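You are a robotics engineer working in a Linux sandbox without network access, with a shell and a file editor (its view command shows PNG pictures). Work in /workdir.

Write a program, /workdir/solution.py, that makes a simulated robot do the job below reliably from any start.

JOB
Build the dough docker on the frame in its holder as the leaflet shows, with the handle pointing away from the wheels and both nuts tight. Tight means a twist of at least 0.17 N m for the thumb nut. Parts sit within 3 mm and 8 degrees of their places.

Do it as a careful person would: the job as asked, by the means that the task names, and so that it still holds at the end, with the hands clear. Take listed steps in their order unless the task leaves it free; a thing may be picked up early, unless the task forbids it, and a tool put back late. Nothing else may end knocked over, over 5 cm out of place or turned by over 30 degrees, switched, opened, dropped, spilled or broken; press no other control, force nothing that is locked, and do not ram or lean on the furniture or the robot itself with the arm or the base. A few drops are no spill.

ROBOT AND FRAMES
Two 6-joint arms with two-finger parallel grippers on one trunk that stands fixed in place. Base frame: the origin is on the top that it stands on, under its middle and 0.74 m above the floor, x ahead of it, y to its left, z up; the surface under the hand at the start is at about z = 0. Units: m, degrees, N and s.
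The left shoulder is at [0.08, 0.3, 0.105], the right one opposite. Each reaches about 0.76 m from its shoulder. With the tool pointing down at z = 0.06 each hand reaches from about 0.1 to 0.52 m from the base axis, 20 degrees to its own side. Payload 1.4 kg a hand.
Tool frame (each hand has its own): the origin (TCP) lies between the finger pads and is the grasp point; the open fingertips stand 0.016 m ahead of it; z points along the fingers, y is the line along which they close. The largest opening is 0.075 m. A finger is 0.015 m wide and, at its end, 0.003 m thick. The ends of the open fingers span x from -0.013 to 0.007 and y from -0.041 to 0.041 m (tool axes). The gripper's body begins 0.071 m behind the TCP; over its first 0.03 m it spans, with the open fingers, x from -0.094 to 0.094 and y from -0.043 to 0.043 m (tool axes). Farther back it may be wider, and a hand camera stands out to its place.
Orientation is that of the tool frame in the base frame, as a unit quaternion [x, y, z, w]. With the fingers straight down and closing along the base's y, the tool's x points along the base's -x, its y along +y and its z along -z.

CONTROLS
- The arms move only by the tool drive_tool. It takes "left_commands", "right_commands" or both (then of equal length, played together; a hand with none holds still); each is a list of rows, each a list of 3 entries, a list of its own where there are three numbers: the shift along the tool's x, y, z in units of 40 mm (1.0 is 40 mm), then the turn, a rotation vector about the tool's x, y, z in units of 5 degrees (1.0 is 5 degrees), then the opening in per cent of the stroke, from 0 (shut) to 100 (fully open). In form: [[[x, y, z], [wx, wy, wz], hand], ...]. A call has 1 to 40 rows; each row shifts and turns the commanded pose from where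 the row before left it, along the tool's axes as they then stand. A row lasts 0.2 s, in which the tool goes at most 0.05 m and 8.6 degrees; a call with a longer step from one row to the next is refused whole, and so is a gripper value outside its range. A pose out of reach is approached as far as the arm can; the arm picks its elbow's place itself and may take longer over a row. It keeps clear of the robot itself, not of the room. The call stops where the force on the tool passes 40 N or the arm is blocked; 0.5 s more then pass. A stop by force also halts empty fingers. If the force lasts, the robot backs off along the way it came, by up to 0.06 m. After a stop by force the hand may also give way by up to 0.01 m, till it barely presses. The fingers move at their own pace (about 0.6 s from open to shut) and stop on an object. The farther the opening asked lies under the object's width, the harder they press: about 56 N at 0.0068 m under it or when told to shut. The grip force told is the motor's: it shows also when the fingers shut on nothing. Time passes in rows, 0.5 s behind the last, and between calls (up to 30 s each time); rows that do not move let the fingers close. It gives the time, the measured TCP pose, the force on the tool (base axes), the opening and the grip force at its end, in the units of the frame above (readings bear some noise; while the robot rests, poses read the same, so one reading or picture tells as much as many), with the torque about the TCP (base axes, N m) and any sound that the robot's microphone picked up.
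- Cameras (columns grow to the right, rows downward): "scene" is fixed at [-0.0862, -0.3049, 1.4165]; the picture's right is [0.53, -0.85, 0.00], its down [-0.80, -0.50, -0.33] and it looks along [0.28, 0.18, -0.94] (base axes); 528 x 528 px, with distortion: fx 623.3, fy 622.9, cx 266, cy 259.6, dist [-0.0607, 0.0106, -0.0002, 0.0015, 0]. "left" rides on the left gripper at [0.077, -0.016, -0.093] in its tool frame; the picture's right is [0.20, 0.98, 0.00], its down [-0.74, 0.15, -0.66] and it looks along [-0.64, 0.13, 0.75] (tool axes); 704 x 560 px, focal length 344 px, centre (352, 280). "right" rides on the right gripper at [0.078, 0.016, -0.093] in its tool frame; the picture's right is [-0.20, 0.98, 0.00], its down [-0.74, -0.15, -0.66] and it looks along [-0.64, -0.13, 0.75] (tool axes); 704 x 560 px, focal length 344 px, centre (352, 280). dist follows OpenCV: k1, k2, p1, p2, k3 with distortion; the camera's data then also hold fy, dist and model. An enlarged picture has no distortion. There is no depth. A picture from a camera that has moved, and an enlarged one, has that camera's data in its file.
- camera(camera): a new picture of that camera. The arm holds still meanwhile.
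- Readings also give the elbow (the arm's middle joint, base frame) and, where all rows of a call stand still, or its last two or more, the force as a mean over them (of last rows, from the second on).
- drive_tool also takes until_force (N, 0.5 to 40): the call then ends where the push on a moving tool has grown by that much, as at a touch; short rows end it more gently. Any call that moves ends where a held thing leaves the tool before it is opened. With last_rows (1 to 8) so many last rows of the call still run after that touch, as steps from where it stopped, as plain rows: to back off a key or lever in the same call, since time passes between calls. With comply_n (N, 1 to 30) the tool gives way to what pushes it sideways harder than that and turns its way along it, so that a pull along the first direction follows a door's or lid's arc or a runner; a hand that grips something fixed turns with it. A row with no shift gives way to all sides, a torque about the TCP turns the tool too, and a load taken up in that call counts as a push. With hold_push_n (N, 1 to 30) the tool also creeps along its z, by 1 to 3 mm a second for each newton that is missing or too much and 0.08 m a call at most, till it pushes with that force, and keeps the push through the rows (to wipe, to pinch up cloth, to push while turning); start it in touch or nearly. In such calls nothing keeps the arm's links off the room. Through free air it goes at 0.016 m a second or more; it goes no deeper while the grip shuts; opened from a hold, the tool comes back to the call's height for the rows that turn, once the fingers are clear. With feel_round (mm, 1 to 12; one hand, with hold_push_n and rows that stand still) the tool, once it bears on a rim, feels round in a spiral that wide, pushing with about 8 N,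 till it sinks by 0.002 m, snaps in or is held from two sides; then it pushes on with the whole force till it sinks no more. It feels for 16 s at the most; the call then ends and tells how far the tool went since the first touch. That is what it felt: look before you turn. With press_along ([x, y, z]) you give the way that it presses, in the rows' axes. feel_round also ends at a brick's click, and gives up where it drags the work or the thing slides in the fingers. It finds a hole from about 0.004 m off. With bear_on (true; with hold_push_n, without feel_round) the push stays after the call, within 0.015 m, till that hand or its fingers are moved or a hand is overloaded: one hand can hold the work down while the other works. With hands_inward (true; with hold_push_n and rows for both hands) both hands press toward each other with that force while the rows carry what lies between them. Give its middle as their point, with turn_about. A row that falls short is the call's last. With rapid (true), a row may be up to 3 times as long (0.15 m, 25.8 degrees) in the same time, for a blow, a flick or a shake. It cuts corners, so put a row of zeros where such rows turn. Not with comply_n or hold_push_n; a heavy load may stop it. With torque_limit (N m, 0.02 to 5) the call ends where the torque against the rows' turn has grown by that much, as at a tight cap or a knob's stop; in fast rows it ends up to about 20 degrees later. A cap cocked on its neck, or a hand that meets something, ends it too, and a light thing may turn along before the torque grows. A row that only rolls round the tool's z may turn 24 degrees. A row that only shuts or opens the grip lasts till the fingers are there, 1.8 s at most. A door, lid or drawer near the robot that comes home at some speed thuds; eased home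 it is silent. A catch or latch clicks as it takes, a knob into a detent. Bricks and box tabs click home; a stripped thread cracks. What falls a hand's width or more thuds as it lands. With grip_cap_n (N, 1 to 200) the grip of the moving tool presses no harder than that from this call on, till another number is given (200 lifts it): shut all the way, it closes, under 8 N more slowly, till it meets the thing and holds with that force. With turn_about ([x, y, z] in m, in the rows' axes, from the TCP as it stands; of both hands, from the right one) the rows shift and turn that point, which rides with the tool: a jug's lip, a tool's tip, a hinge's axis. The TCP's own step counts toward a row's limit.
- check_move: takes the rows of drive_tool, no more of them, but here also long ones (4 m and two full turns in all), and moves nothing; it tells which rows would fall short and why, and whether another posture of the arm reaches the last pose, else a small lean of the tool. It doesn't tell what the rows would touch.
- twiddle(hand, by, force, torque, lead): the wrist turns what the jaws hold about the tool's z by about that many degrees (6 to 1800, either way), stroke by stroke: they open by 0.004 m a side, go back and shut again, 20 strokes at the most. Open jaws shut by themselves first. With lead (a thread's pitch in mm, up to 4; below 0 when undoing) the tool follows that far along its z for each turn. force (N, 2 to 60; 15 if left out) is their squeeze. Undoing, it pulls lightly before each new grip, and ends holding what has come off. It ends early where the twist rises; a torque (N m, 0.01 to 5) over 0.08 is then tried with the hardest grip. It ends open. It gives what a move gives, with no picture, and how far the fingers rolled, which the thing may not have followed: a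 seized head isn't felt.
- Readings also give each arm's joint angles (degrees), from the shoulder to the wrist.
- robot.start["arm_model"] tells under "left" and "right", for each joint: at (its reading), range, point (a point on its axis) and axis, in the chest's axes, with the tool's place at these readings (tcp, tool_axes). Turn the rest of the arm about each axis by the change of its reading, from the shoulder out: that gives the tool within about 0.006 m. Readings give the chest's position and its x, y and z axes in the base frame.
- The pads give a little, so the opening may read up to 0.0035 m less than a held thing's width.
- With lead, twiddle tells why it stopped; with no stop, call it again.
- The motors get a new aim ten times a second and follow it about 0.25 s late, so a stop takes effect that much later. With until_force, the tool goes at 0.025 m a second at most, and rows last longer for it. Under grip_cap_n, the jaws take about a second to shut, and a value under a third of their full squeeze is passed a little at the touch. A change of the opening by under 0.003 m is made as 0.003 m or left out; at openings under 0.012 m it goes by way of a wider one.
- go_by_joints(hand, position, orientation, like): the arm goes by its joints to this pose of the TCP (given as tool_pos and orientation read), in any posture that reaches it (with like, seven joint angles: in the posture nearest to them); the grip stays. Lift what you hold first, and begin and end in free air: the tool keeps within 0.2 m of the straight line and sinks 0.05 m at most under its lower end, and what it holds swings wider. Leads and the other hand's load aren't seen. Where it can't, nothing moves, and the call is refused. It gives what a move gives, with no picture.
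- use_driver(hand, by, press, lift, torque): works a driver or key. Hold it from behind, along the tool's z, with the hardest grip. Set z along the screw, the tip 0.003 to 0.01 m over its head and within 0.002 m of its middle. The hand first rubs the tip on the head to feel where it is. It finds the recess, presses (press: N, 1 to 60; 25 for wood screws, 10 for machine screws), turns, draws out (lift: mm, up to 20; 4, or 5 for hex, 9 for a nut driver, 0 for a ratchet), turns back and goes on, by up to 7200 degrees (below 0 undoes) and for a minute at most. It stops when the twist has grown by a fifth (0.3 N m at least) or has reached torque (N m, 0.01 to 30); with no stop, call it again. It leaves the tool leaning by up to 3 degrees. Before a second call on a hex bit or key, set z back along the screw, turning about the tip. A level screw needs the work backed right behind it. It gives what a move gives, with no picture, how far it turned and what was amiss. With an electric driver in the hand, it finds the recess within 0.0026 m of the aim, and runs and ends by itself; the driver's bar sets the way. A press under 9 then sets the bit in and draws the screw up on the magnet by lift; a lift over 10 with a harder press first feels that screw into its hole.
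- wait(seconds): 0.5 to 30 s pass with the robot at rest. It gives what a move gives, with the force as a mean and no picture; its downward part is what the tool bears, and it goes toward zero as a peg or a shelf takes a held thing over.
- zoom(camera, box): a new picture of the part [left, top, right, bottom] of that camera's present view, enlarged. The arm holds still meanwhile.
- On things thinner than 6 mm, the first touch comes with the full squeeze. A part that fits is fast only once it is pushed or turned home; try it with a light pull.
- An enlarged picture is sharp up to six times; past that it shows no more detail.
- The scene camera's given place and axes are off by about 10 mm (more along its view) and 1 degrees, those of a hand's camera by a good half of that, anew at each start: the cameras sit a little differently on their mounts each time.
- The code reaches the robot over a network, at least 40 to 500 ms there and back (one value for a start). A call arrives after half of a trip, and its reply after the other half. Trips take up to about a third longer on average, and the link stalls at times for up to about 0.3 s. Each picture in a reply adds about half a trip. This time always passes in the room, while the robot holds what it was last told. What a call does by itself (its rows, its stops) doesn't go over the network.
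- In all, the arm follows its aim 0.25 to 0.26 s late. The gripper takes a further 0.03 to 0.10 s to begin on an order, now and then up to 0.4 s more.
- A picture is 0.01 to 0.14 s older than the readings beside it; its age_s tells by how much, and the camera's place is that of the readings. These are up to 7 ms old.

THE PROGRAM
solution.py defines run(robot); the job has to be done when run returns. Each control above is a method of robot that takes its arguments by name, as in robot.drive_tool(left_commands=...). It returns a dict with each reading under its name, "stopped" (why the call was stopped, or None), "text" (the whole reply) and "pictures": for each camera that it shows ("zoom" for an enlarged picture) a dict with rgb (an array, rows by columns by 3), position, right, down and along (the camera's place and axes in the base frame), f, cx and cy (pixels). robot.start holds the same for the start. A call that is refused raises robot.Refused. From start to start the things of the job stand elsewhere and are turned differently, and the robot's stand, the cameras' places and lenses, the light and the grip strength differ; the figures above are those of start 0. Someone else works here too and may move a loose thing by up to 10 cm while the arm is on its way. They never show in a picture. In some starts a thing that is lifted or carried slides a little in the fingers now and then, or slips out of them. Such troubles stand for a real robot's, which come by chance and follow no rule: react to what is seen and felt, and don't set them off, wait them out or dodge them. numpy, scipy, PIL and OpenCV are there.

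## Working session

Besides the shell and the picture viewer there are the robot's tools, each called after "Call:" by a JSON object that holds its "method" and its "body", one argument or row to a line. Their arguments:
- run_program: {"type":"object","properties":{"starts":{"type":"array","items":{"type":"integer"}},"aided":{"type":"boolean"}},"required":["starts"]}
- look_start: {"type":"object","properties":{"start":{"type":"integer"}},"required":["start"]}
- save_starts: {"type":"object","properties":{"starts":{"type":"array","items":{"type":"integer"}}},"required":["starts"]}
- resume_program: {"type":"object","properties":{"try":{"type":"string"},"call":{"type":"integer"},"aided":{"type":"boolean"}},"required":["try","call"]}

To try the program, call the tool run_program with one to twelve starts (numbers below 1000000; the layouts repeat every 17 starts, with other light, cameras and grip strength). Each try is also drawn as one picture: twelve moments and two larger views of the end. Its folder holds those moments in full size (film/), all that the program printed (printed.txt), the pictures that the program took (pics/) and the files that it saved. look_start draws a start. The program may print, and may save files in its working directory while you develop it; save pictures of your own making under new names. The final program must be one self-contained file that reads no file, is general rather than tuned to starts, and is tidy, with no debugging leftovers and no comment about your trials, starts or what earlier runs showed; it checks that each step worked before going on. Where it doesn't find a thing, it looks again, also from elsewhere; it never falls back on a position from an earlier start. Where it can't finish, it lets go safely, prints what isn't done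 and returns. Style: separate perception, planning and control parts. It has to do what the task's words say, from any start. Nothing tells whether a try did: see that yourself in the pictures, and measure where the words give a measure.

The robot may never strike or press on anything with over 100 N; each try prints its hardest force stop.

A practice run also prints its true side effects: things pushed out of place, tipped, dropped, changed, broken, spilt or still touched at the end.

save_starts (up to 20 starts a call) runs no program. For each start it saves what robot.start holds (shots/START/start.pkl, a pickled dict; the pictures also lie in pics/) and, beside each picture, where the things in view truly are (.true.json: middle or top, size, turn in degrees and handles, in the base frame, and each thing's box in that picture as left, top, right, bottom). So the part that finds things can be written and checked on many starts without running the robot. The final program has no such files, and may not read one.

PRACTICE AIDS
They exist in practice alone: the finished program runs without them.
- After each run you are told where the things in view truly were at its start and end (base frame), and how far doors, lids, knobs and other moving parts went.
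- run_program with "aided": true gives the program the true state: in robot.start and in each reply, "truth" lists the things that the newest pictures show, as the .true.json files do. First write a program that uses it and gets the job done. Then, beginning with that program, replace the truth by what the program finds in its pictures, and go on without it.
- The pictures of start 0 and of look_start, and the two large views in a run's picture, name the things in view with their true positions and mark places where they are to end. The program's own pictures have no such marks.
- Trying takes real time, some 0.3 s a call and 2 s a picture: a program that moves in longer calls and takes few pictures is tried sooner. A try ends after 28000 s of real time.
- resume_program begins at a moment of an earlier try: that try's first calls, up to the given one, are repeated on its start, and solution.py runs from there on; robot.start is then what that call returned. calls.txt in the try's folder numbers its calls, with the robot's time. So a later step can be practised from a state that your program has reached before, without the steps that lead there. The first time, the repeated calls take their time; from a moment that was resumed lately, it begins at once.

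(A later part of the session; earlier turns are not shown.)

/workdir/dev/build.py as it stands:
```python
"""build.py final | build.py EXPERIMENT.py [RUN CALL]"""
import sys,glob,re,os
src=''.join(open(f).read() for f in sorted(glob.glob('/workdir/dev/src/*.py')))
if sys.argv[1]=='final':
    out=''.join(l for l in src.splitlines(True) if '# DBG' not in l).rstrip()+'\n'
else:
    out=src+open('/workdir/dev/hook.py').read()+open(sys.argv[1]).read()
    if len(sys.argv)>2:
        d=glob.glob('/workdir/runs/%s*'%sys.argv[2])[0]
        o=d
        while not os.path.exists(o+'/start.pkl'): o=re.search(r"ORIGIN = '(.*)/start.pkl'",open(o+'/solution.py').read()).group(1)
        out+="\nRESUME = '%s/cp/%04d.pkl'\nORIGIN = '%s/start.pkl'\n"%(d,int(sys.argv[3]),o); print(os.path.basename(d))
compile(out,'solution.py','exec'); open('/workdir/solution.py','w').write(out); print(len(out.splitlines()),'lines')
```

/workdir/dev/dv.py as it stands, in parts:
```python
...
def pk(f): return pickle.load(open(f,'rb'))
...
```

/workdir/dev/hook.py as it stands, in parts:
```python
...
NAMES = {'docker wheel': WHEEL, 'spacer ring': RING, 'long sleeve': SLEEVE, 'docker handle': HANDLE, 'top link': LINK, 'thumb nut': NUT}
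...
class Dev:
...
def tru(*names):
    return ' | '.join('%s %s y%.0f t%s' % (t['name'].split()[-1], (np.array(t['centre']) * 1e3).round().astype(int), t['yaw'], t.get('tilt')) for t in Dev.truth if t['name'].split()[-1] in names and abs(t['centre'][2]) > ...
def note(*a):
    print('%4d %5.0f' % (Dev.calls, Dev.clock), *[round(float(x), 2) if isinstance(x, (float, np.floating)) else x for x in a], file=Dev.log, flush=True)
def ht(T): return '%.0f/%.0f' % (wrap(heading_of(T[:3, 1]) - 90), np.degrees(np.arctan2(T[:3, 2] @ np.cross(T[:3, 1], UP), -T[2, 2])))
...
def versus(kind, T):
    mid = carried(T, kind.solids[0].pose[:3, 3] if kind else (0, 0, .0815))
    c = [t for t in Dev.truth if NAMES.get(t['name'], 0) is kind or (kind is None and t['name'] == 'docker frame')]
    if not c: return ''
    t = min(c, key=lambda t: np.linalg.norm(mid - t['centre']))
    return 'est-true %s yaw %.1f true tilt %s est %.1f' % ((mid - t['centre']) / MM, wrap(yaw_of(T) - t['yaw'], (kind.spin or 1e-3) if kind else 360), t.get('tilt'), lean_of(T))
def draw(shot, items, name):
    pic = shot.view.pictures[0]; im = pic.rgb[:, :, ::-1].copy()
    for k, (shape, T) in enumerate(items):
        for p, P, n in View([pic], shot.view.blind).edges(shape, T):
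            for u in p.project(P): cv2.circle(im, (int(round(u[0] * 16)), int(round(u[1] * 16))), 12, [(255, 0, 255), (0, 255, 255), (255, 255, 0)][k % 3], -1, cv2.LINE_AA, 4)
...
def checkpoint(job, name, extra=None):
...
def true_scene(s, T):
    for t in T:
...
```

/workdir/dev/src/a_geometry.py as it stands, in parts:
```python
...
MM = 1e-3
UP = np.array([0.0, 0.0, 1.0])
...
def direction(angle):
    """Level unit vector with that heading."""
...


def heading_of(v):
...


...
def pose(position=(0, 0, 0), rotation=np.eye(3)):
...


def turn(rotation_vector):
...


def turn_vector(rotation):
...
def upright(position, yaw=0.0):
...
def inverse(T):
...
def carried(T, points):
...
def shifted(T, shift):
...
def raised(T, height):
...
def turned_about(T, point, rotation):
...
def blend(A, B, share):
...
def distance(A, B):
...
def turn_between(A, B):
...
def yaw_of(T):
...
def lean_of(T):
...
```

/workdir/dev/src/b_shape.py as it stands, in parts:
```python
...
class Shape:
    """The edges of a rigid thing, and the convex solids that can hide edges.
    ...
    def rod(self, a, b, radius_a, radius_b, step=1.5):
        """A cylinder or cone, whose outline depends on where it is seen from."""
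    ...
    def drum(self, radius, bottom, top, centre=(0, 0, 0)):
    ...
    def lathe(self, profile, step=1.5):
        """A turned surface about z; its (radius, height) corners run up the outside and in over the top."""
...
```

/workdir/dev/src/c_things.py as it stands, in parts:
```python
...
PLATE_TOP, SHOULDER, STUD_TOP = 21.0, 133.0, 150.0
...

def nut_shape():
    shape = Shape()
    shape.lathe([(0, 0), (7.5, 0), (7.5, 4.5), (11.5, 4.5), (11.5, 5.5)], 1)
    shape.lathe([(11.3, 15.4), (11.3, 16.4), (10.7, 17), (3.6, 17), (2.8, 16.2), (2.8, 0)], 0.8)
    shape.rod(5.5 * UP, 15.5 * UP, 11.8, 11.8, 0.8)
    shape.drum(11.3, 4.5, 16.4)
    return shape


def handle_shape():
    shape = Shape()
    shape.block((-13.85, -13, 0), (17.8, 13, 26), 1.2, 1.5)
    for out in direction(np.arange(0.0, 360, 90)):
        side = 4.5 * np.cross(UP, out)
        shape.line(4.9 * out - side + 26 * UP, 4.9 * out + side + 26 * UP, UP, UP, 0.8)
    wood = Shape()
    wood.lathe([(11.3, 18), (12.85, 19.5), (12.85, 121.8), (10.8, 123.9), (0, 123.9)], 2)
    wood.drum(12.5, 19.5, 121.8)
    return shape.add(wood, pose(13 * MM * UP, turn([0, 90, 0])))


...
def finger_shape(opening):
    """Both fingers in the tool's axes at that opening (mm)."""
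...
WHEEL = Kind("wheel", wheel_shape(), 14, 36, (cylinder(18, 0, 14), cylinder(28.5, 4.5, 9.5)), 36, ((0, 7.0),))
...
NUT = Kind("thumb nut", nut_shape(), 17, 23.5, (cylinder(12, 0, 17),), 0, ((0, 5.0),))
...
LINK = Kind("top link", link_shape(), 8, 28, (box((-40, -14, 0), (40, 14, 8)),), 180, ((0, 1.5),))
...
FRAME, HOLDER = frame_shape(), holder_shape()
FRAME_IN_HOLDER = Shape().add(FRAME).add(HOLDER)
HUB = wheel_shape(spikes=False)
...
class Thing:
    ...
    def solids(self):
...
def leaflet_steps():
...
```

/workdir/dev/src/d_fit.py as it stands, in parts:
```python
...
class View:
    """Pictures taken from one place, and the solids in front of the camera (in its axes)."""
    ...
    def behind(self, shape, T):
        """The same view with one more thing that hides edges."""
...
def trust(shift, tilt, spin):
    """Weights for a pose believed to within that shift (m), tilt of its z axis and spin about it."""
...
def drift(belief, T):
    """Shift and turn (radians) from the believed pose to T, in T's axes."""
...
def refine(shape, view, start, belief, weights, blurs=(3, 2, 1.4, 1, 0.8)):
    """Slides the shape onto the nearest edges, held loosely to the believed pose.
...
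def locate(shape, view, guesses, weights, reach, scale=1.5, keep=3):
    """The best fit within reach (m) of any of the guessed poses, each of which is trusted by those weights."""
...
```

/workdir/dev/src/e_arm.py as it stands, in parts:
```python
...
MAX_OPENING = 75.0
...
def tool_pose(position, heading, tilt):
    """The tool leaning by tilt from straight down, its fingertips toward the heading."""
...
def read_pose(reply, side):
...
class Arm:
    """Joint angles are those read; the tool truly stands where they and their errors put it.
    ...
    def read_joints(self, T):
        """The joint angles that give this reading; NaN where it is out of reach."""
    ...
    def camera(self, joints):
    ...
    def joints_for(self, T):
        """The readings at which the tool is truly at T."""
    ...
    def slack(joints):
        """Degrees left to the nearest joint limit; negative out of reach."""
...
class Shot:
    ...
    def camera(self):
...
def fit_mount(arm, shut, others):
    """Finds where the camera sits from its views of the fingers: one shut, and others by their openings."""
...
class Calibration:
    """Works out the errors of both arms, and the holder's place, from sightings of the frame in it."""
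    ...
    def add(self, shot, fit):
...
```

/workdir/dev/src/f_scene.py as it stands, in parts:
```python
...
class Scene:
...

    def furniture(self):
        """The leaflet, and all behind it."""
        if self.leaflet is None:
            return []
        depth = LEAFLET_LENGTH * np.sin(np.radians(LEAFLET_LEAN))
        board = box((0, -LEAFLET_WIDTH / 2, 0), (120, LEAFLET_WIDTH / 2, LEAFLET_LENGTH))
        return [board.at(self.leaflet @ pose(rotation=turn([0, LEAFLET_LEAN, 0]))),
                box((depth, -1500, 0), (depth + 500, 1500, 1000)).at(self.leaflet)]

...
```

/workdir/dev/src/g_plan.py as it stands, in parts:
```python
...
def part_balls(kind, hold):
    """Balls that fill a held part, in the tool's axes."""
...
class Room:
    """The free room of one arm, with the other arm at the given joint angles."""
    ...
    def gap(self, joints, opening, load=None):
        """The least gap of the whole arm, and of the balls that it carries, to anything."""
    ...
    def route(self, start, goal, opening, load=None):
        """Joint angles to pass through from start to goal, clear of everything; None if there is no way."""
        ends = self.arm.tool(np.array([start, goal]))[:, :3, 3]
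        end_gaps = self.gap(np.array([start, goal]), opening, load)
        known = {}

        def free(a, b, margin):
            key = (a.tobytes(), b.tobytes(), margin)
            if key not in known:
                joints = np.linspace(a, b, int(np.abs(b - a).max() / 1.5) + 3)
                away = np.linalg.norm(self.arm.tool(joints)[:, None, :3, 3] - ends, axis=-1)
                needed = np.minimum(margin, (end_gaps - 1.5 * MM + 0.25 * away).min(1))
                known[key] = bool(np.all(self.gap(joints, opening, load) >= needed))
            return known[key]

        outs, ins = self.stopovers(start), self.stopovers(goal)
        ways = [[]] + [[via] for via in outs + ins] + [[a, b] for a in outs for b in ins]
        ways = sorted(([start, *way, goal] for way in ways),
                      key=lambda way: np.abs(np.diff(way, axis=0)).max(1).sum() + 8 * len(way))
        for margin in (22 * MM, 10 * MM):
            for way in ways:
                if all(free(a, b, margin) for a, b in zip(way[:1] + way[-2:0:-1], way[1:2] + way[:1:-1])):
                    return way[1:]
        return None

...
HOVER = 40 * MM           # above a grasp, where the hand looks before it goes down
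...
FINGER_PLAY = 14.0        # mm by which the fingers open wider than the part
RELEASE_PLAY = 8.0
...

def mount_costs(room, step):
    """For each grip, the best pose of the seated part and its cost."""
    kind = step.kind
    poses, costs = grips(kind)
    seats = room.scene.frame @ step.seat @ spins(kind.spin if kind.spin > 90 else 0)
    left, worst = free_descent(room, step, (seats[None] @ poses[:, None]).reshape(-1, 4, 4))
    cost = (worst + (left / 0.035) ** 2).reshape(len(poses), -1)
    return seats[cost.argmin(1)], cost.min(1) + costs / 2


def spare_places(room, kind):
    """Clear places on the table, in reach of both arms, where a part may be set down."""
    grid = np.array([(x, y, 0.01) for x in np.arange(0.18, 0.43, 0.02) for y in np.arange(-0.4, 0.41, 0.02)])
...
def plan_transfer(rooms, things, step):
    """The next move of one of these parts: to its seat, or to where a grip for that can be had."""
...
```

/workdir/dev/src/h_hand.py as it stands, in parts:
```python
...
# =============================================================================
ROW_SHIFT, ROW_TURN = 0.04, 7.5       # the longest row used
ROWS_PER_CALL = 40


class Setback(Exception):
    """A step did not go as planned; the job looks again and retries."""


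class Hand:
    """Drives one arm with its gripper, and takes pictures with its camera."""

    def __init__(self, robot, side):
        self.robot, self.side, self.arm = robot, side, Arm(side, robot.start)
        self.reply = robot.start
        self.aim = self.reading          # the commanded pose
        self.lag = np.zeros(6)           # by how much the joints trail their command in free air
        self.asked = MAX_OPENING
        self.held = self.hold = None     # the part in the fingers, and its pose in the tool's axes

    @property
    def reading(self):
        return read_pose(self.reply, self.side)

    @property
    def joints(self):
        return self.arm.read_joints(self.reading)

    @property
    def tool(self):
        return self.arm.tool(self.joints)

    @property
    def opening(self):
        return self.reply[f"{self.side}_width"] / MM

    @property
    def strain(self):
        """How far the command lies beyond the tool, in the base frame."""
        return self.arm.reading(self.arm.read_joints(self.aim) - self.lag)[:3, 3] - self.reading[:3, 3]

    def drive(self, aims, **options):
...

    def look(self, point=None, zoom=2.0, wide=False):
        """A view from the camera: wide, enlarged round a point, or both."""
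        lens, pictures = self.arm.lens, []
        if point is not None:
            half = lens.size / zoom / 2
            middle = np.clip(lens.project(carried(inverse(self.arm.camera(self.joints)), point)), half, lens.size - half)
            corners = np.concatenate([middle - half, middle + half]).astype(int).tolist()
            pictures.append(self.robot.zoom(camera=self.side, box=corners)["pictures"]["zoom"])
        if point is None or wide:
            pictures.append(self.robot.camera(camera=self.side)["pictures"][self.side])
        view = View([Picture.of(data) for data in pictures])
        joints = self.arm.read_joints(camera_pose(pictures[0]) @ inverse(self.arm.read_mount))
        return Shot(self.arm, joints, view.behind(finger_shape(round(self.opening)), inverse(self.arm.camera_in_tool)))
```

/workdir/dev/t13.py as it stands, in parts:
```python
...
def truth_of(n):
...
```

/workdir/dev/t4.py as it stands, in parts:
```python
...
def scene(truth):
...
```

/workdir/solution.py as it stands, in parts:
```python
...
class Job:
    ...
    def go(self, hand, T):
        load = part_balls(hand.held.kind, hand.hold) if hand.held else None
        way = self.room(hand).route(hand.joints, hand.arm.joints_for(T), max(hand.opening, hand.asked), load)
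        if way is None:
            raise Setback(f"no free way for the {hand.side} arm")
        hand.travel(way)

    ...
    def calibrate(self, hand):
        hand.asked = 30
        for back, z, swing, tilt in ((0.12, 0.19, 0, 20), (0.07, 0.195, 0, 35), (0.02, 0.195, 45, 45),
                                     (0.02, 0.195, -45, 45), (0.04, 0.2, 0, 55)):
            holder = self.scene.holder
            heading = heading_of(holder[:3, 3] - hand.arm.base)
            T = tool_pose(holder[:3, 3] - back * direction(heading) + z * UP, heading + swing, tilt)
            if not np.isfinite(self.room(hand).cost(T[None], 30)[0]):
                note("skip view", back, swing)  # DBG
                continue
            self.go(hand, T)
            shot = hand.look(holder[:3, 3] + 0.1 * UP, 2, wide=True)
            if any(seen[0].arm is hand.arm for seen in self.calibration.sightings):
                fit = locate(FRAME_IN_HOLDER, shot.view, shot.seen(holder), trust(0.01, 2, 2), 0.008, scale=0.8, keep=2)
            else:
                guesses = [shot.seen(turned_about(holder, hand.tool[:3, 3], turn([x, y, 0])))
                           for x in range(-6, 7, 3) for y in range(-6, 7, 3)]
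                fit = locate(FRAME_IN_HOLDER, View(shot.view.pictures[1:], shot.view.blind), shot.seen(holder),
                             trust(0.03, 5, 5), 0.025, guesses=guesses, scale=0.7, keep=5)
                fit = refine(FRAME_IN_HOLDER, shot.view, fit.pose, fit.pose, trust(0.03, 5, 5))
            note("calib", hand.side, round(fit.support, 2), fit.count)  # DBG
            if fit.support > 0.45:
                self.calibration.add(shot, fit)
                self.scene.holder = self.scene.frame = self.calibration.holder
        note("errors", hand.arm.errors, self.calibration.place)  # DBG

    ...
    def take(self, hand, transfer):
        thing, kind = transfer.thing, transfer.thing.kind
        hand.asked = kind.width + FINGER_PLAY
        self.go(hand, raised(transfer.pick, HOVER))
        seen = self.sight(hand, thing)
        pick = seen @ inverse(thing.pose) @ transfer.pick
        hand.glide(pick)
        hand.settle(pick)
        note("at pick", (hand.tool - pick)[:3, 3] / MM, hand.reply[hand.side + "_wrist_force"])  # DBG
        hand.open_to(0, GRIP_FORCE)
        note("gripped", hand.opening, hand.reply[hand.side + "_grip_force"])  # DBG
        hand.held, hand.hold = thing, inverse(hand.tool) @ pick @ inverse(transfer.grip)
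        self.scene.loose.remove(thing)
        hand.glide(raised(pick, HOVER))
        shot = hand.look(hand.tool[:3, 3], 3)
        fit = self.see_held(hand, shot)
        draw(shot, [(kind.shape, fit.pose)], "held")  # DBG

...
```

View /tmp/s.png

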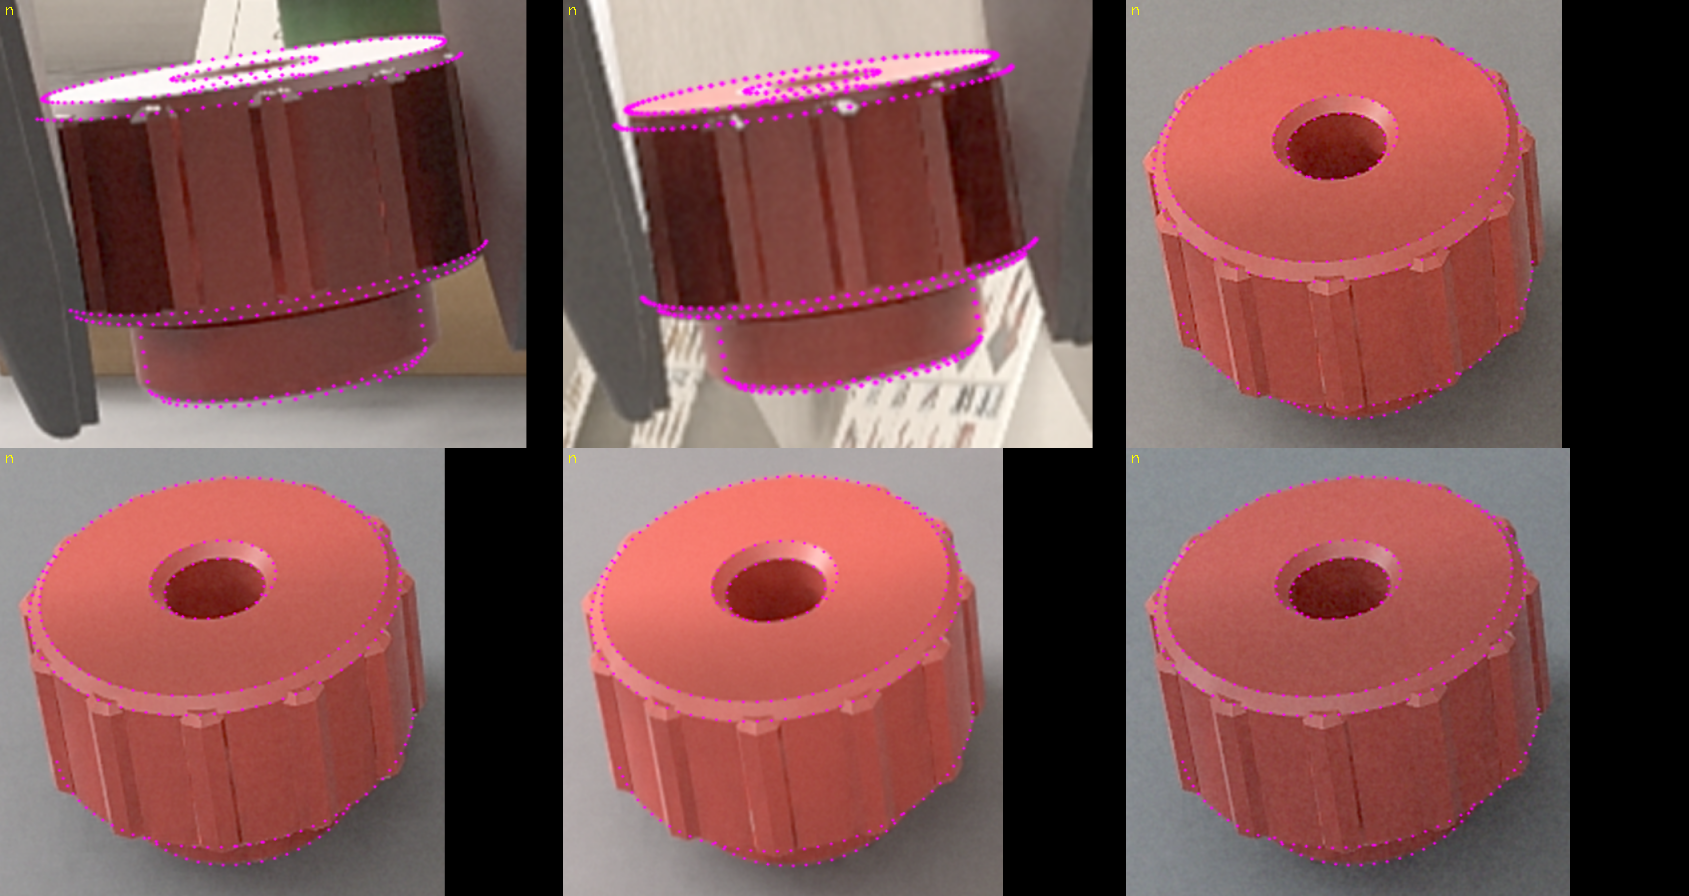

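```bash
cd /workdir/dev; python - <<'E'
import re
def sub(f,a,b):
    s=open(f).read(); assert s.count(a)==1,(f,a,s.count(a)); open(f,'w').write(s.replace(a,b))
s=open('src/c_things.py').read()
i,j=s.index('def nut_shape'),s.index('def handle_shape')
s=s[:i]+'''def nut_shape():
    shape = Shape()
    shape.lathe([(0, 0), (7.85, 0), (8.25, 0.4), (8.25, 5), (10.8, 5), (11.4, 5.6), (11.4, 5.7)], 0.9)
    shape.lathe([(11.4, 16), (11.4, 16.1), (10.7, 16.8), (3.85, 16.8), (3.05, 16), (3.05, 0)], 0.9)
    shape.rod(6 * UP, 15.5 * UP, 11.8, 11.8, 0.9)
    shape.drum(11.4, 5.3, 16.1)
    shape.drum(8, 0.3, 5.3)
    return shape


'''+s[j:]
open('src/c_things.py','w').write(s)

s=open('src/h_hand.py').read()
i,j=s.index('ROW_SHIFT, ROW_TURN'),s.index('    def look(')
s=s[:i]+'''ROW_SHIFT, ROW_TURN = 0.04, 7.5       # the longest row used
ROWS_PER_CALL = 40
FRICTION = np.array([0.15, 0.15, 0.27, 0.17, 0.22, 0.15])   # degrees by which a moving joint trails its command


class Setback(Exception):
    """A step did not go as planned; the job looks again and retries."""


class Hand:
    """Drives one arm with its gripper, and takes pictures with its camera."""

    def __init__(self, robot, side):
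        self.robot, self.side, self.arm = robot, side, Arm(side, robot.start)
        self.reply = robot.start
        self.aim = self.reading          # the commanded pose
        self.droop = np.zeros(6)         # by how much the joints hang behind their command in free air
        self.sense = np.zeros(6)         # which way each joint moved last
        self.asked = MAX_OPENING
        self.held = self.hold = None     # the part in the fingers, and its pose in the tool's axes

    @property
    def reading(self):
        return read_pose(self.reply, self.side)

    @property
    def joints(self):
        return self.arm.read_joints(self.reading)

    @property
    def course(self):
        """Where the joints would stand if the hand touched nothing."""
        return self.arm.read_joints(self.aim) - self.droop - FRICTION * self.sense

    @property
    def tool(self):
        return self.arm.tool(self.joints)

    @property
    def opening(self):
        return self.reply[f"{self.side}_width"] / MM

    @property
    def strain(self):
        """How far the command lies beyond the tool, in the base frame."""
        return (self.arm.tool(self.course) - self.tool)[:3, 3]

    def drive(self, aims, **options):
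        """Plays one row for each commanded pose; tells why it fell short, if it did."""
        for first in range(0, len(aims), ROWS_PER_CALL):
            rows = []
            for aim in aims[first:first + ROWS_PER_CALL]:
                step, self.aim = inverse(self.aim) @ aim, aim
                rows.append([(step[:3, 3] / 0.04).tolist(), (turn_vector(step[:3, :3]) / 5).tolist(),
                             100 * self.asked / MAX_OPENING])
            self.reply = self.robot.drive_tool(**{f"{self.side}_commands": rows}, **options)
            stopped = self.reply["stopped"] or ("out of reach" if "out of reach" in self.reply["text"] else None)
            if stopped:
                self.aim, self.droop, self.sense = self.reading, np.zeros(6), np.zeros(6)
                return stopped
        return None

    def follow(self, way, pace=1.0, opening=None, **options):
        """Runs through these joint angles, easing in and out; a new opening is reached first."""
        corners = [self.course, *way]
        joints = np.vstack([np.linspace(a, b, int(np.abs(b - a).max() / 2) + 2) for a, b in zip(corners, corners[1:])])
        poses = self.arm.reading(joints)
        rows = np.cumsum([0] + [max(distance(a, b) / ROW_SHIFT, turn_between(a, b) / ROW_TURN) / pace + 1e-9
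                                for a, b in zip(poses, poses[1:])])
        speeds = np.ones(1)
        while speeds.sum() < rows[-1]:
            ramp = np.arange(len(speeds) + 1)
            speeds = np.minimum(1, 0.4 * (1 + np.minimum(ramp, ramp[::-1])))
        marks = np.append(0, np.cumsum(speeds)) / speeds.sum() * rows[-1]
        joints = np.column_stack([np.interp(marks, rows, column) for column in joints.T])
        aims = []
        if opening is not None:
            aims, self.asked = [self.aim], opening
        for before, after in zip(joints, joints[1:]):
            self.sense = np.clip(self.sense + (after - before) / 0.06, -1, 1)
            aims.append(self.arm.reading(after + self.droop + FRICTION * self.sense))
        return self.drive(aims, **options)

    def travel(self, way, pace=1.0, **options):
        """Follows a way through free air."""
        stopped = self.follow(way, pace, **options)
        self.droop += self.course - self.joints
        if stopped:
            raise Setback(f"the {self.side} arm fell short: {stopped}")

    def line(self, goal):
        """Joint angles along the straight line of the tool to the goal."""
        start = self.arm.tool(self.course)
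        count = int(max(distance(start, goal) / 0.008, turn_between(start, goal) / 4)) + 1
        way = self.arm.joints_for(np.array([blend(start, goal, (k + 1) / count) for k in range(count)]))
        if self.arm.slack(way).min() < -1:
            raise Setback(f"the {self.side} arm cannot reach that far")
        return way

    def glide(self, goal, pace=0.5, **options):
        self.travel(self.line(goal), pace, **options)

    def settle(self, goal, tolerance, point=(0, 0, 0), tries=3):
        """Goes to the goal, and on till that point of the tool is within the tolerance (twice that in height)."""
        self.glide(goal, 0.3)
        for _ in range(tries):
            miss = (carried(self.tool, point) - carried(goal, point)) * (1, 1, 0.5)
            note("   settle", miss / MM)  # DBG
            if np.linalg.norm(miss) < tolerance:
                break
            self.travel([0.75 * self.arm.joints_for(goal) + 0.25 * self.joints], 0.5)

    def open_to(self, opening, force=200):
        self.asked = float(np.clip(opening, 0, MAX_OPENING))
        self.drive([self.aim], grip_cap_n=force)

'''+s[j:]
open('src/h_hand.py','w').write(s)

sub('src/f_scene.py','''    def furniture(self):''','''    def assembly(self):
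        """The edge model of the frame with all that is on it; the wheels may have spun, so their spikes are left out."""
        shape = Shape().add(FRAME).add(HOLDER, edges=False)
        for thing in self.mounted:
            shape.add(HUB if thing.kind is WHEEL else thing.kind.shape, inverse(self.frame) @ thing.pose)
        return shape

    def furniture(self):''')
sub('src/g_plan.py','''        ends = self.arm.tool(np.array([start, goal]))[:, :3, 3]
''','''        if self.arm.slack(goal) < 0:
            return None
        ends = self.arm.tool(np.array([start, goal]))[:, :3, 3]
''')
sub('src/g_plan.py','''    cost = (worst + (left / 0.035) ** 2).reshape(len(poses), -1)
    return seats[cost.argmin(1)], cost.min(1) + costs / 2
''','''    cost = (worst + (left / 0.035) ** 2).reshape(len(poses), -1)
    if kind is NUT:
        cost = np.where(left.reshape(cost.shape) < 2 * MM, cost, np.inf)
        cost = cost / 2 + (240 / (stroke_lengths(cost) + 1e-3)) ** 2
    return seats[cost.argmin(1)], cost.min(1) + costs / 2
''')
sub('src/g_plan.py','''def mount_costs(room, step):''','''def stroke_lengths(cost):
    """From the costs of headings all round, how far the hand can turn clockwise from each."""
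    easy = cost < 7
    lengths, going = np.zeros(cost.shape), easy
    for back in range(1, cost.shape[-1]):
        going = going & np.roll(easy, back, axis=-1)
        lengths += going * 360 / cost.shape[-1]
    return lengths


def mount_costs(room, step):''')
s=open('src/g_plan.py').read().rstrip()+'''


def lookouts(room, point, across):
    """Poses from which the camera sees the point from well aside of that heading, the best first."""
    choices = np.array(list(itertools.product(range(-130, 131, 10), (0.14, 0.19, 0.24), (30, 40, 50))))
    tools = np.array([tool_pose(point - back * direction(heading) + 0.03 * UP, heading, tilt)
                      for heading, back, tilt in choices])
    cost = room.cost(tools, MAX_OPENING) + 10 * choices[:, 1] + 8 * np.cos(np.radians(choices[:, 0] - across)) ** 2
    fine = np.flatnonzero(np.isfinite(cost))
    fine = fine[room.gap(room.arm.joints_for(tools[fine]), MAX_OPENING) > 25 * MM]
    return tools[fine[np.argsort(cost[fine])]]


'''
open('src/g_plan.py','w').write(s)
E
cat > src/f2_sight.py <<'E'
# =============================================================================
# Perception: a held part, and how it stands to the frame
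# =============================================================================
PAD = np.array([0.0, 0.0, 9 * MM])      # where the fingers bear on a part, in the tool's axes


def find_held(kind, shot, hold):
    """The part in the fingers of the hand that took the shot; it may have swung or slid between them."""
    to_camera = inverse(shot.arm.camera_in_tool)
    for swings, reach in ((range(-8, 9, 4), 3 * MM), (range(-40, 41, 5), 10 * MM)):
        guesses = [to_camera @ turned_about(hold, PAD, turn([0, swing, 0])) for swing in swings]
        fit = locate(kind.shape, shot.view, guesses, trust(2 * MM, (1, 2), 1.5), reach, scale=2.5, keep=5)
        if fit.support > 0.5:
            break
    return fit


def place_on_frame(part, frame):
    """From fits of both in one view: the part's origin in the frame's axes, and the weights of that."""
    relative = inverse(frame.pose) @ part.pose
    R, place = relative[:3, :3], relative[:3, 3]
    lever = np.hstack([np.eye(3), -np.cross(place, np.eye(3)).T])
    sight = part.pose[:3, 3] @ frame.pose[:3, :3]
    doubt = (R @ np.linalg.inv(part.weights)[:3, :3] @ R.T + lever @ np.linalg.inv(frame.weights) @ lever.T
             + 0.01 ** 2 * np.outer(sight, sight) + (0.15 * MM) ** 2 * np.eye(3))
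    return place, np.linalg.inv(doubt)


def watch_held(shot, assembly, frame, gripped, relative):
    """Fits of a part in the other hand's fingers (shape gripped, believed at relative to the frame) and of the frame."""
    seen = shot.seen(frame)
    frame_fit = locate(assembly, shot.view.behind(gripped, seen @ relative), [seen], trust(2 * MM, 0.7, 0.7), 6 * MM)
    view = shot.view.behind(assembly, frame_fit.pose)
    return locate(gripped, view, [frame_fit.pose @ relative], trust(2 * MM, 1.5, 1), 5 * MM, scale=2), frame_fit


E
git -C /workdir status 2>/dev/null | head -1; mv src/f_scene.py src/f1_scene.py
cat > src/i_job.py <<'E'
# =============================================================================
# Control: the job
# =============================================================================
GRIP_FORCE = 25


class Job:
    def __init__(self, robot):
        self.hands = [Hand(robot, side) for side in ("left", "right")]
        self.scene = Scene()
        self.calibration = Calibration([hand.arm for hand in self.hands])

    def other(self, hand):
        return self.hands[1 - self.hands.index(hand)]

    def room(self, hand):
        return Room(hand.arm, self.scene, self.other(hand).arm, self.other(hand).joints)

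    def go(self, hand, T):
        load = part_balls(hand.held.kind, hand.hold) if hand.held else None
        way = self.room(hand).route(hand.joints, hand.arm.joints_for(T), max(hand.opening, hand.asked), load)
        if way is None:
            raise Setback(f"no free way for the {hand.side} arm")
        hand.travel(way)

    def go_to_any(self, hand, poses):
        for T in poses:
            try:
                self.go(hand, T)
                return True
            except Setback:
                continue
        return False

    @staticmethod
    def parking(arm):
        return tool_pose((0.24, 0.42 * arm.outward, 0.22), 30 * arm.outward, 30)

    def park(self, hand):
        if distance(hand.tool, self.parking(hand.arm)) > 0.02:
            self.go(hand, self.parking(hand.arm))

    def find_camera(self, hand):
        views = {}
        for opening in (MAX_OPENING, 0):
            hand.open_to(opening)
            views[opening] = View(hand.look(hand.tool[:3, 3], 2.4, wide=True).view.pictures)
        fit = fit_mount(hand.arm, views.pop(0), views)
        note("mount", hand.side, fit.support, (inverse(fit.pose) - hand.arm.read_mount)[:3, 3] / MM)  # DBG
        hand.arm.mount = inverse(fit.pose)

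    def calibrate(self, hand):
        hand.asked = 30
        for back, z, swing, tilt in ((0.12, 0.19, 0, 20), (0.07, 0.195, 0, 35), (0.02, 0.195, 45, 45),
                                     (0.02, 0.195, -45, 45), (0.04, 0.2, 0, 55)):
            holder = self.scene.holder
            heading = heading_of(holder[:3, 3] - hand.arm.base)
            T = tool_pose(holder[:3, 3] - back * direction(heading) + z * UP, heading + swing, tilt)
            if not np.isfinite(self.room(hand).cost(T[None], 30)[0]) or not self.go_to_any(hand, [T]):
                note("skip view", back, swing)  # DBG
                continue
            shot = hand.look(holder[:3, 3] + 0.1 * UP, 2, wide=True)
            if any(seen[0].arm is hand.arm for seen in self.calibration.sightings):
                fit = locate(FRAME_IN_HOLDER, shot.view, [shot.seen(holder)], trust(0.01, 2, 2), 0.008, scale=0.8, keep=2)
            else:
                guesses = [shot.seen(turned_about(holder, hand.tool[:3, 3], turn([x, y, 0])))
                           for x in range(-6, 7, 3) for y in range(-6, 7, 3)]
                fit = locate(FRAME_IN_HOLDER, View(shot.view.pictures[1:], shot.view.blind), guesses,
                             trust(0.03, 5, 5), 0.025, scale=0.7, keep=5)
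                fit = refine(FRAME_IN_HOLDER, shot.view, fit.pose, fit.pose, trust(0.03, 5, 5))
            note("calib", hand.side, round(fit.support, 2), fit.count)  # DBG
            if fit.support > 0.45:
                self.calibration.add(shot, fit)
                self.scene.holder = self.scene.frame = self.calibration.holder
        note("errors", hand.arm.errors, self.calibration.place)  # DBG

    def sight(self, hand, thing, reach=10 * MM):
        shot = hand.look(thing.middle, 2.5 if thing.kind.solids[0].radius else 1.5)
        guesses = [shot.seen(thing.pose @ upright((0, 0, 0), spin))
                   for spin in (np.arange(-15, 16, 6) if thing.kind is WHEEL else (0,))]
        fit = locate(thing.kind.shape, shot.view, guesses, trust(5 * MM, 1.0, 8), reach)
        T = shot.camera @ fit.pose
        note("sight", thing.kind.name, round(fit.support, 2), fit.count, (T - thing.pose)[:3, 3] / MM, lean_of(T), versus(thing.kind, T))  # DBG
        draw(shot, [(thing.kind.shape, fit.pose)], "sight")  # DBG
        return upright(T[:3, 3], yaw_of(T) if thing.kind.spin else yaw_of(thing.pose))

    def see_held(self, hand, shot):
        kind = hand.held.kind
        fit = find_held(kind, shot, hand.hold)
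        hold = hand.arm.camera_in_tool @ fit.pose
        note("held", round(fit.support, 2), fit.count, drift(hand.hold, hold)[:3] / MM, np.degrees(drift(hand.hold, hold)[3:]), versus(kind, shot.camera @ fit.pose))  # DBG
        hand.hold = hold
        return fit

    def take(self, hand, transfer):
        thing, kind = transfer.thing, transfer.thing.kind
        hand.asked = kind.width + FINGER_PLAY
        self.go(hand, raised(transfer.pick, HOVER))
        seen = self.sight(hand, thing, 50 * MM)
        pick = seen @ inverse(thing.pose) @ transfer.pick
        hand.settle(pick, 1.2 * MM)
        hand.open_to(0, GRIP_FORCE)
        note("gripped", hand.opening, hand.reply[hand.side + "_grip_force"])  # DBG
        hand.held, hand.hold = thing, inverse(hand.tool) @ pick @ inverse(transfer.grip)
        hand.hold[1, 3] = 0
        self.scene.loose.remove(thing)
        hand.glide(raised(pick, HOVER))
        shot = hand.look(hand.tool[:3, 3], 3 if kind.solids[0].radius else 1.7)
        fit = self.see_held(hand, shot)
        draw(shot, [(kind.shape, fit.pose)], "held")  # DBG

    def aim(self, hand, frame, watcher=None):
        """Where the frame stands for the hand that holds a part over it."""
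        kind, assembly = hand.held.kind, self.scene.assembly()
        part = hand.tool @ hand.hold
        shot = hand.look(part[:3, 3] - 0.01 * UP, 2)
        held = self.see_held(hand, shot)
        stand = locate(assembly, shot.view.behind(kind.shape, held.pose), [shot.seen(frame)], trust(2 * MM, 0.7, 0.7), 4 * MM)
        places = [place_on_frame(held, stand)] if stand.support > 0.3 else []
        note("frame", round(stand.support, 2), stand.count, place_on_frame(held, stand)[0] / MM, versus(None, shot.camera @ stand.pose))  # DBG
        draw(shot, [(kind.shape, held.pose), (assembly, stand.pose)], "aim")  # DBG
        frame = shot.camera @ stand.pose if places else frame
        part = hand.tool @ hand.hold
        if watcher:
            gripped = Shape().add(kind.shape).add(finger_shape(round(hand.opening)), inverse(hand.hold))
            shot = watcher.look(part[:3, 3] - 0.01 * UP, 3.5)
            held, stand = watch_held(shot, assembly, self.scene.frame, gripped, inverse(frame) @ part)
            note("watch", round(stand.support, 2), round(held.support, 2), held.count, place_on_frame(held, stand)[0] / MM)  # DBG
            draw(shot, [(gripped, held.pose), (assembly, stand.pose)], "watch")  # DBG
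            if min(held.support, stand.support) > 0.3:
                places.append(place_on_frame(held, stand))
        if not places:
            raise Setback("the frame is not seen under the part")
        place = np.linalg.solve(sum(weights for _, weights in places), sum(weights @ p for p, weights in places))
        note("fused", place / MM, true_place(kind))  # DBG
        return shifted(frame, part[:3, 3] - carried(frame, place))

    def call_watcher(self, hand):
        """Brings the other hand's camera to where it sees this hand's part from the side."""
        watcher, part = self.other(hand), (hand.tool @ hand.hold)[:3, 3]
        watcher.asked = MAX_OPENING
        poses = lookouts(self.room(watcher), part - 0.02 * UP, heading_of(part - hand.arm.camera(hand.joints)[:3, 3]))
        note("lookout", len(poses), ht(poses[0]) if len(poses) else "", poses[:1, :3, 3])  # DBG
        return watcher if self.go_to_any(watcher, poses[:6]) else None

    def plan(self, step):
        rooms = [Room(hand.arm, self.scene, self.other(hand).arm,
                      self.other(hand).arm.joints_for(self.parking(self.other(hand).arm))) for hand in self.hands]
        transfer = plan_transfer(rooms, [thing for thing in self.scene.loose if thing.kind is step.kind], step)
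        hand = self.hands[transfer.arm is self.hands[1].arm]
        note("PLAN", step, hand.side, transfer.thing.pose[:2, 3], ht(transfer.pick), ht(transfer.goal @ transfer.grip), round(transfer.cost, 1), transfer.mounts)  # DBG
        return hand, transfer

    def set_down(self, hand, transfer):
        put = transfer.goal @ inverse(hand.hold)
        self.go(hand, raised(put, HOVER))
        hand.glide(raised(put, 1 * MM))
        hand.open_to(hand.held.kind.width + FINGER_PLAY)
        thing, hand.held = hand.held, None
        thing.pose = transfer.goal
        self.scene.loose.append(thing)
        hand.glide(raised(put, HOVER))

    def fetch(self, step):
        while True:
            hand, transfer = self.plan(step)
            self.park(self.other(hand))
            self.take(hand, transfer)
            if transfer.mounts:
                return hand, transfer
            self.set_down(hand, transfer)


E
cat >> hook.py <<'E'
def true_place(kind):
    f = [t for t in Dev.truth if t['name'] == 'docker frame']; c = [t for t in Dev.truth if NAMES.get(t['name'], 0) is kind and t['centre'][2] > .1]
    if not f or not c: return ''
    f = f[0]; t = max(c, key=lambda t: t['centre'][2]); p = carried(inverse(upright(np.array(f['centre']) - .0815 * UP, f['yaw'])), t['centre']) / MM
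    return 'true mid %s tilt %s frame tilt %s' % (p.round(1), t.get('tilt'), f.get('tilt'))
E
cat > x5.py <<'E'
def ready(job):
    for hand in job.hands: job.find_camera(hand)
    for hand, s in zip(job.hands, (1, -1)):
        for x, y, z, yaw, tilt in [(.30,.33,.17,5,5),(.27,.30,.15,-95,0),(.27,.15,.17,-35,5)]:
            hand.travel([hand.arm.joints_for(tool_pose((x, y * s, z), yaw * s, tilt))]); hand.look()
        hand.travel([hand.arm.joints_for(job.parking(hand.arm))])
    true_scene(job.scene, Dev.every.values()); note('known', [t.kind.name for t in job.scene.loose])
    for hand in job.hands:
        job.calibrate(hand); job.park(hand)
    checkpoint(job, 'ready')
def line_up(job, hand, transfer, step):
    seat = inverse(job.scene.frame) @ transfer.goal
    at = lambda frame, height: frame @ raised(seat, (height - step.z) * MM) @ inverse(hand.hold)
    frame = job.scene.frame
    job.go(hand, at(frame, STUD_TOP + 15))
    watcher = job.call_watcher(hand)
    frame = job.aim(hand, frame, watcher)
    hand.settle(at(frame, STUD_TOP + 3), .8 * MM, hand.hold[:3, 3])
    frame = job.aim(hand, frame, watcher)
    hand.settle(at(frame, STUD_TOP + 2), .6 * MM, hand.hold[:3, 3])
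    return frame, at, watcher
def experiment(job, state):
    steps = leaflet_steps()
    if not state: ready(job)
    if not job.scene.mounted:
        step = steps[-3]
        hand, transfer = job.fetch(step)
        frame, at, watcher = line_up(job, hand, transfer, step)
        for h in (146, 141, 136, 132):
            hand.follow(hand.line(at(frame, h)), .2); note(h, hand.strain / MM, tru('link', 'frame'))
        job.aim(hand, frame, watcher)
        hand.open_to(LINK.width + RELEASE_PLAY)
        thing, hand.held = hand.held, None; thing.pose = transfer.goal; job.scene.mounted.append(thing)
        hand.glide(at(frame, 165)); note(tru('link', 'frame'))
        checkpoint(job, 'ready')
    step = steps[-2]
    hand, transfer = job.fetch(step)
    frame, at, watcher = line_up(job, hand, transfer, step)
    checkpoint(job, 'over', transfer)
    for h in (149, 147, 145):
        hand.follow(hand.line(at(frame, h)), .2); note(h, hand.strain / MM, hand.reply[hand.side + '_wrist_force'], tru('nut', 'link', 'frame'))
    job.aim(hand, frame, watcher)
    z = ((hand.tool @ hand.hold)[2, 3] - frame[2, 3]) / MM; note('z', z)
    if z > 150: return
    if watcher: job.park(watcher)
    axis = carried(frame, (step.x * MM, 0, 0))
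    arc = lambda z, a, b: hand.arm.joints_for(np.array([turned_about(at(frame, z), axis, turn(UP * x)) for x in np.linspace(a, b, 25)]))
    cost = job.room(hand).cost(np.array([turned_about(at(frame, z), axis, turn(UP * -x)) for x in range(0, 200, 5)]), 32)
    note('costs', cost.round(1)); L = 5 * (np.argmax(cost > 8) - 1)
    W = lambda: (hand.opening, hand.reply[hand.side + '_wrist_force'], hand.reply[hand.side + '_wrist_torque'])
    for stroke in range(6):
        s = hand.follow(arc(z - 2.5, 0, -L), .9, opening=0, grip_cap_n=15)
        note('turned', L, s, hand.strain / MM, *W(), tru('nut', 'frame'))
        if stroke < 3: draw(hand.look(hand.tool[:3, 3], 2.5), [], 'turned')
        z = min(z, ((hand.tool @ hand.hold)[2, 3] - frame[2, 3]) / MM + .5)
        s = hand.follow(arc(z, -L, 0), 1, opening=33)
        note('back', s, z, hand.strain / MM, *W(), tru('nut', 'frame'))
    draw(hand.look(hand.tool[:3, 3], 2.5), [], 'end')
    checkpoint(job, 'turning', [transfer, frame, z, L])
E
python build.py x5.py; cat t13.py
```

```text
1656 lines
from dv import *
load_src(globals(),'g')
import time
NAMES={'docker wheel':WHEEL,'spacer ring':RING,'long sleeve':SLEEVE,'docker handle':HANDLE,'top link':LINK,'thumb nut':NUT}
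def true_pose(t):
    c=np.array(t['centre']); c[2]=0 if t['name']!='top link' else .012
    if t['name']=='docker handle': c=c-direction(float(t['yaw']))*.055
    if t['name']=='leaflet': return upright(c-direction(t['yaw']+90.)*.0965,t['yaw']+90)
    return upright(c,t['yaw'])
def truth_of(n):
    T={}
    for f in glob.glob(f'/workdir/shots/{n}/pics/*.true.json'):
        j=json.load(open(f))
        for t in (j if isinstance(j,list) else j['things']): T[(t['name'],tuple(t['centre']))]=t
    if os.path.exists(f'/workdir/runs/007_start{n}/truth.json'): T={i:t for i,t in enumerate(json.load(open(f'/workdir/runs/007_start{n}/truth.json')))}
    return list(T.values())
def true_scene(T):
    s=Scene()
    for t in T:
        if t['name'] in NAMES: s.loose.append(Thing(NAMES[t['name']],true_pose(t)))
        if t['name']=='docker frame': s.frame=s.holder=true_pose(t)
        if t['name']=='leaflet': s.leaflet=true_pose(t)
        if t['name']=='top link': s.rest=raised(true_pose(t),-.012)
    return s
def park(a): return a.joints_for(tool_pose((.24,.42*a.outward,.22),30*a.outward,30))
def ht(T): return '%4.0f/%3.0f'%(heading_of(T[:3,1])-90 if 1 else 0, np.degrees(np.arctan2(T[:3,2]@np.cross(T[:3,1],UP),-T[2,2])))
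if __name__=='__main__':
  for n in map(int,sys.argv[1:]):
    st=pk(f'/workdir/shots/{n}/start.pkl'); arms=[Arm(h,st) for h in ('left','right')]; s=true_scene(truth_of(n)); print('layout',n,len(s.loose),s.leaflet is not None)
    for step in leaflet_steps():
      for k in range(4):
        t=time.time(); rooms=[Room(a,s,b,park(b)) for a,b in (arms,arms[::-1])]
        th=[x for x in s.loose if x.kind is step.kind]
        if not th: print('  missing',step.kind.name); break
        p=plan_transfer(rooms,th,step)
        if not p: print('  %-12s NONE'%step.kind.name,[x.pose[:2,3] for x in th],[mount_costs(r,step)[1].min().round(1) for r in rooms],[[pick_costs(r,x)[1].min().round(1) for r in rooms] for x in th]); s.loose.remove(th[0]); break
        if not p.mounts or p.cost>3 or step.kind in(HANDLE,LINK): print('  %-12s %-5s'%(step.kind.name,p.arm.side),p.thing.pose[:2,3],'pick',ht(p.pick),'put',ht(p.goal@p.grip),p.grip[:3,3].round(3)*1e3,'cost %.1f  %.1fs'%(p.cost,time.time()-t),'' if p.mounts else p.goal[:2,3])
        if p.mounts: s.loose.remove(p.thing); break
        p.thing.pose=p.goal
      s.mounted.append(Thing(step.kind,s.frame@step.seat))
```

```bash
cd /workdir/dev; export OMP_NUM_THREADS=1; cat > t23.py <<'E'
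from t13 import *
for n in (0,2,7,11,15):
    st=pk(f'/workdir/shots/{n}/start.pkl'); arms=[Arm(h,st) for h in ('left','right')]; s=true_scene(truth_of(n))
    steps=leaflet_steps(); s.mounted=[Thing(x.kind,s.frame@x.seat) for x in steps[:13]]; s.loose=[t for t in s.loose if t.kind is NUT]
    for step in steps[13:]:
        t=time.time(); rooms=[Room(a,s,b,park(b)) for a,b in (arms,arms[::-1])]
        p=plan_transfer(rooms,s.loose,step); r=rooms[p.arm is arms[1]]; T=p.goal@p.grip
        cost=r.cost(np.array([turned_about(T,p.goal[:3,3],turn(UP*-x)) for x in range(0,200,10)]),32)
        print(n,p.arm.side,ht(p.pick),ht(T),round(p.cost,1),p.mounts,cost.round(0)[:16],[mount_costs(q,step)[1].min().round(1) for q in rooms],round(time.time()-t,1))
        o=arms[p.arm is arms[0]]; L=lookouts(Room(o,s,p.arm,p.arm.joints_for(raised(T,.025))),p.goal[:3,3],heading_of(T[:3,1])-90); print('   lookouts',len(L),ht(L[0]),L[0][:3,3])
        s.loose.remove(p.thing); s.mounted.append(Thing(NUT,p.goal))
E
python t23.py
```

```text
0 left  -58/ 45   20/ 45 5.6 True [ 1.  1.  1.  1.  1.  1.  1.  1.  1.  1.  1.  1.  2. inf inf inf] [np.float64(4.9), np.float64(5.2)] 0.3
   lookouts 32   90/ 40 [ 0.45 -0.12  0.17]
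0 right    5/ 40 -270/ 40 5.5 True [ 1.  1.  1.  1.  1.  1.  1.  1.  1.  1.  1.  1.  2. inf inf inf] [np.float64(5.6), np.float64(4.8)] 0.2
   lookouts 72    0/ 30 [ 0.31 -0.04  0.17]
2 right    3/ 45 -260/ 45 4.9 True [ 1.  1.  1.  1.  1.  1.  1.  1.  1.  1.  1.  1.  1.  2. inf inf] [np.float64(4.9), np.float64(4.3)] 0.3
   lookouts 65    0/ 40 [ 0.26 -0.03  0.17]
2 right   -2/ -5   70/ -5 14.7 False [ 0.  0.  0.  0.  0.  0.  0.  0.  0.  1.  1.  1.  1. inf inf inf] [np.float64(5.6), np.float64(4.4)] 0.7Traceback (most recent call last):
  File "/workdir/dev/t23.py", line 10, in <module>
    o=arms[p.arm is arms[0]]; L=lookouts(Room(o,s,p.arm,p.arm.joints_for(raised(T,.025))),p.goal[:3,3],heading_of(T[:3,1])-90); print('   lookouts',len(L),ht(L[0]),L[0][:3,3])
                                                                                                                                                              ~^^^
IndexError: index 0 is out of bounds for axis 0 with size 0
```

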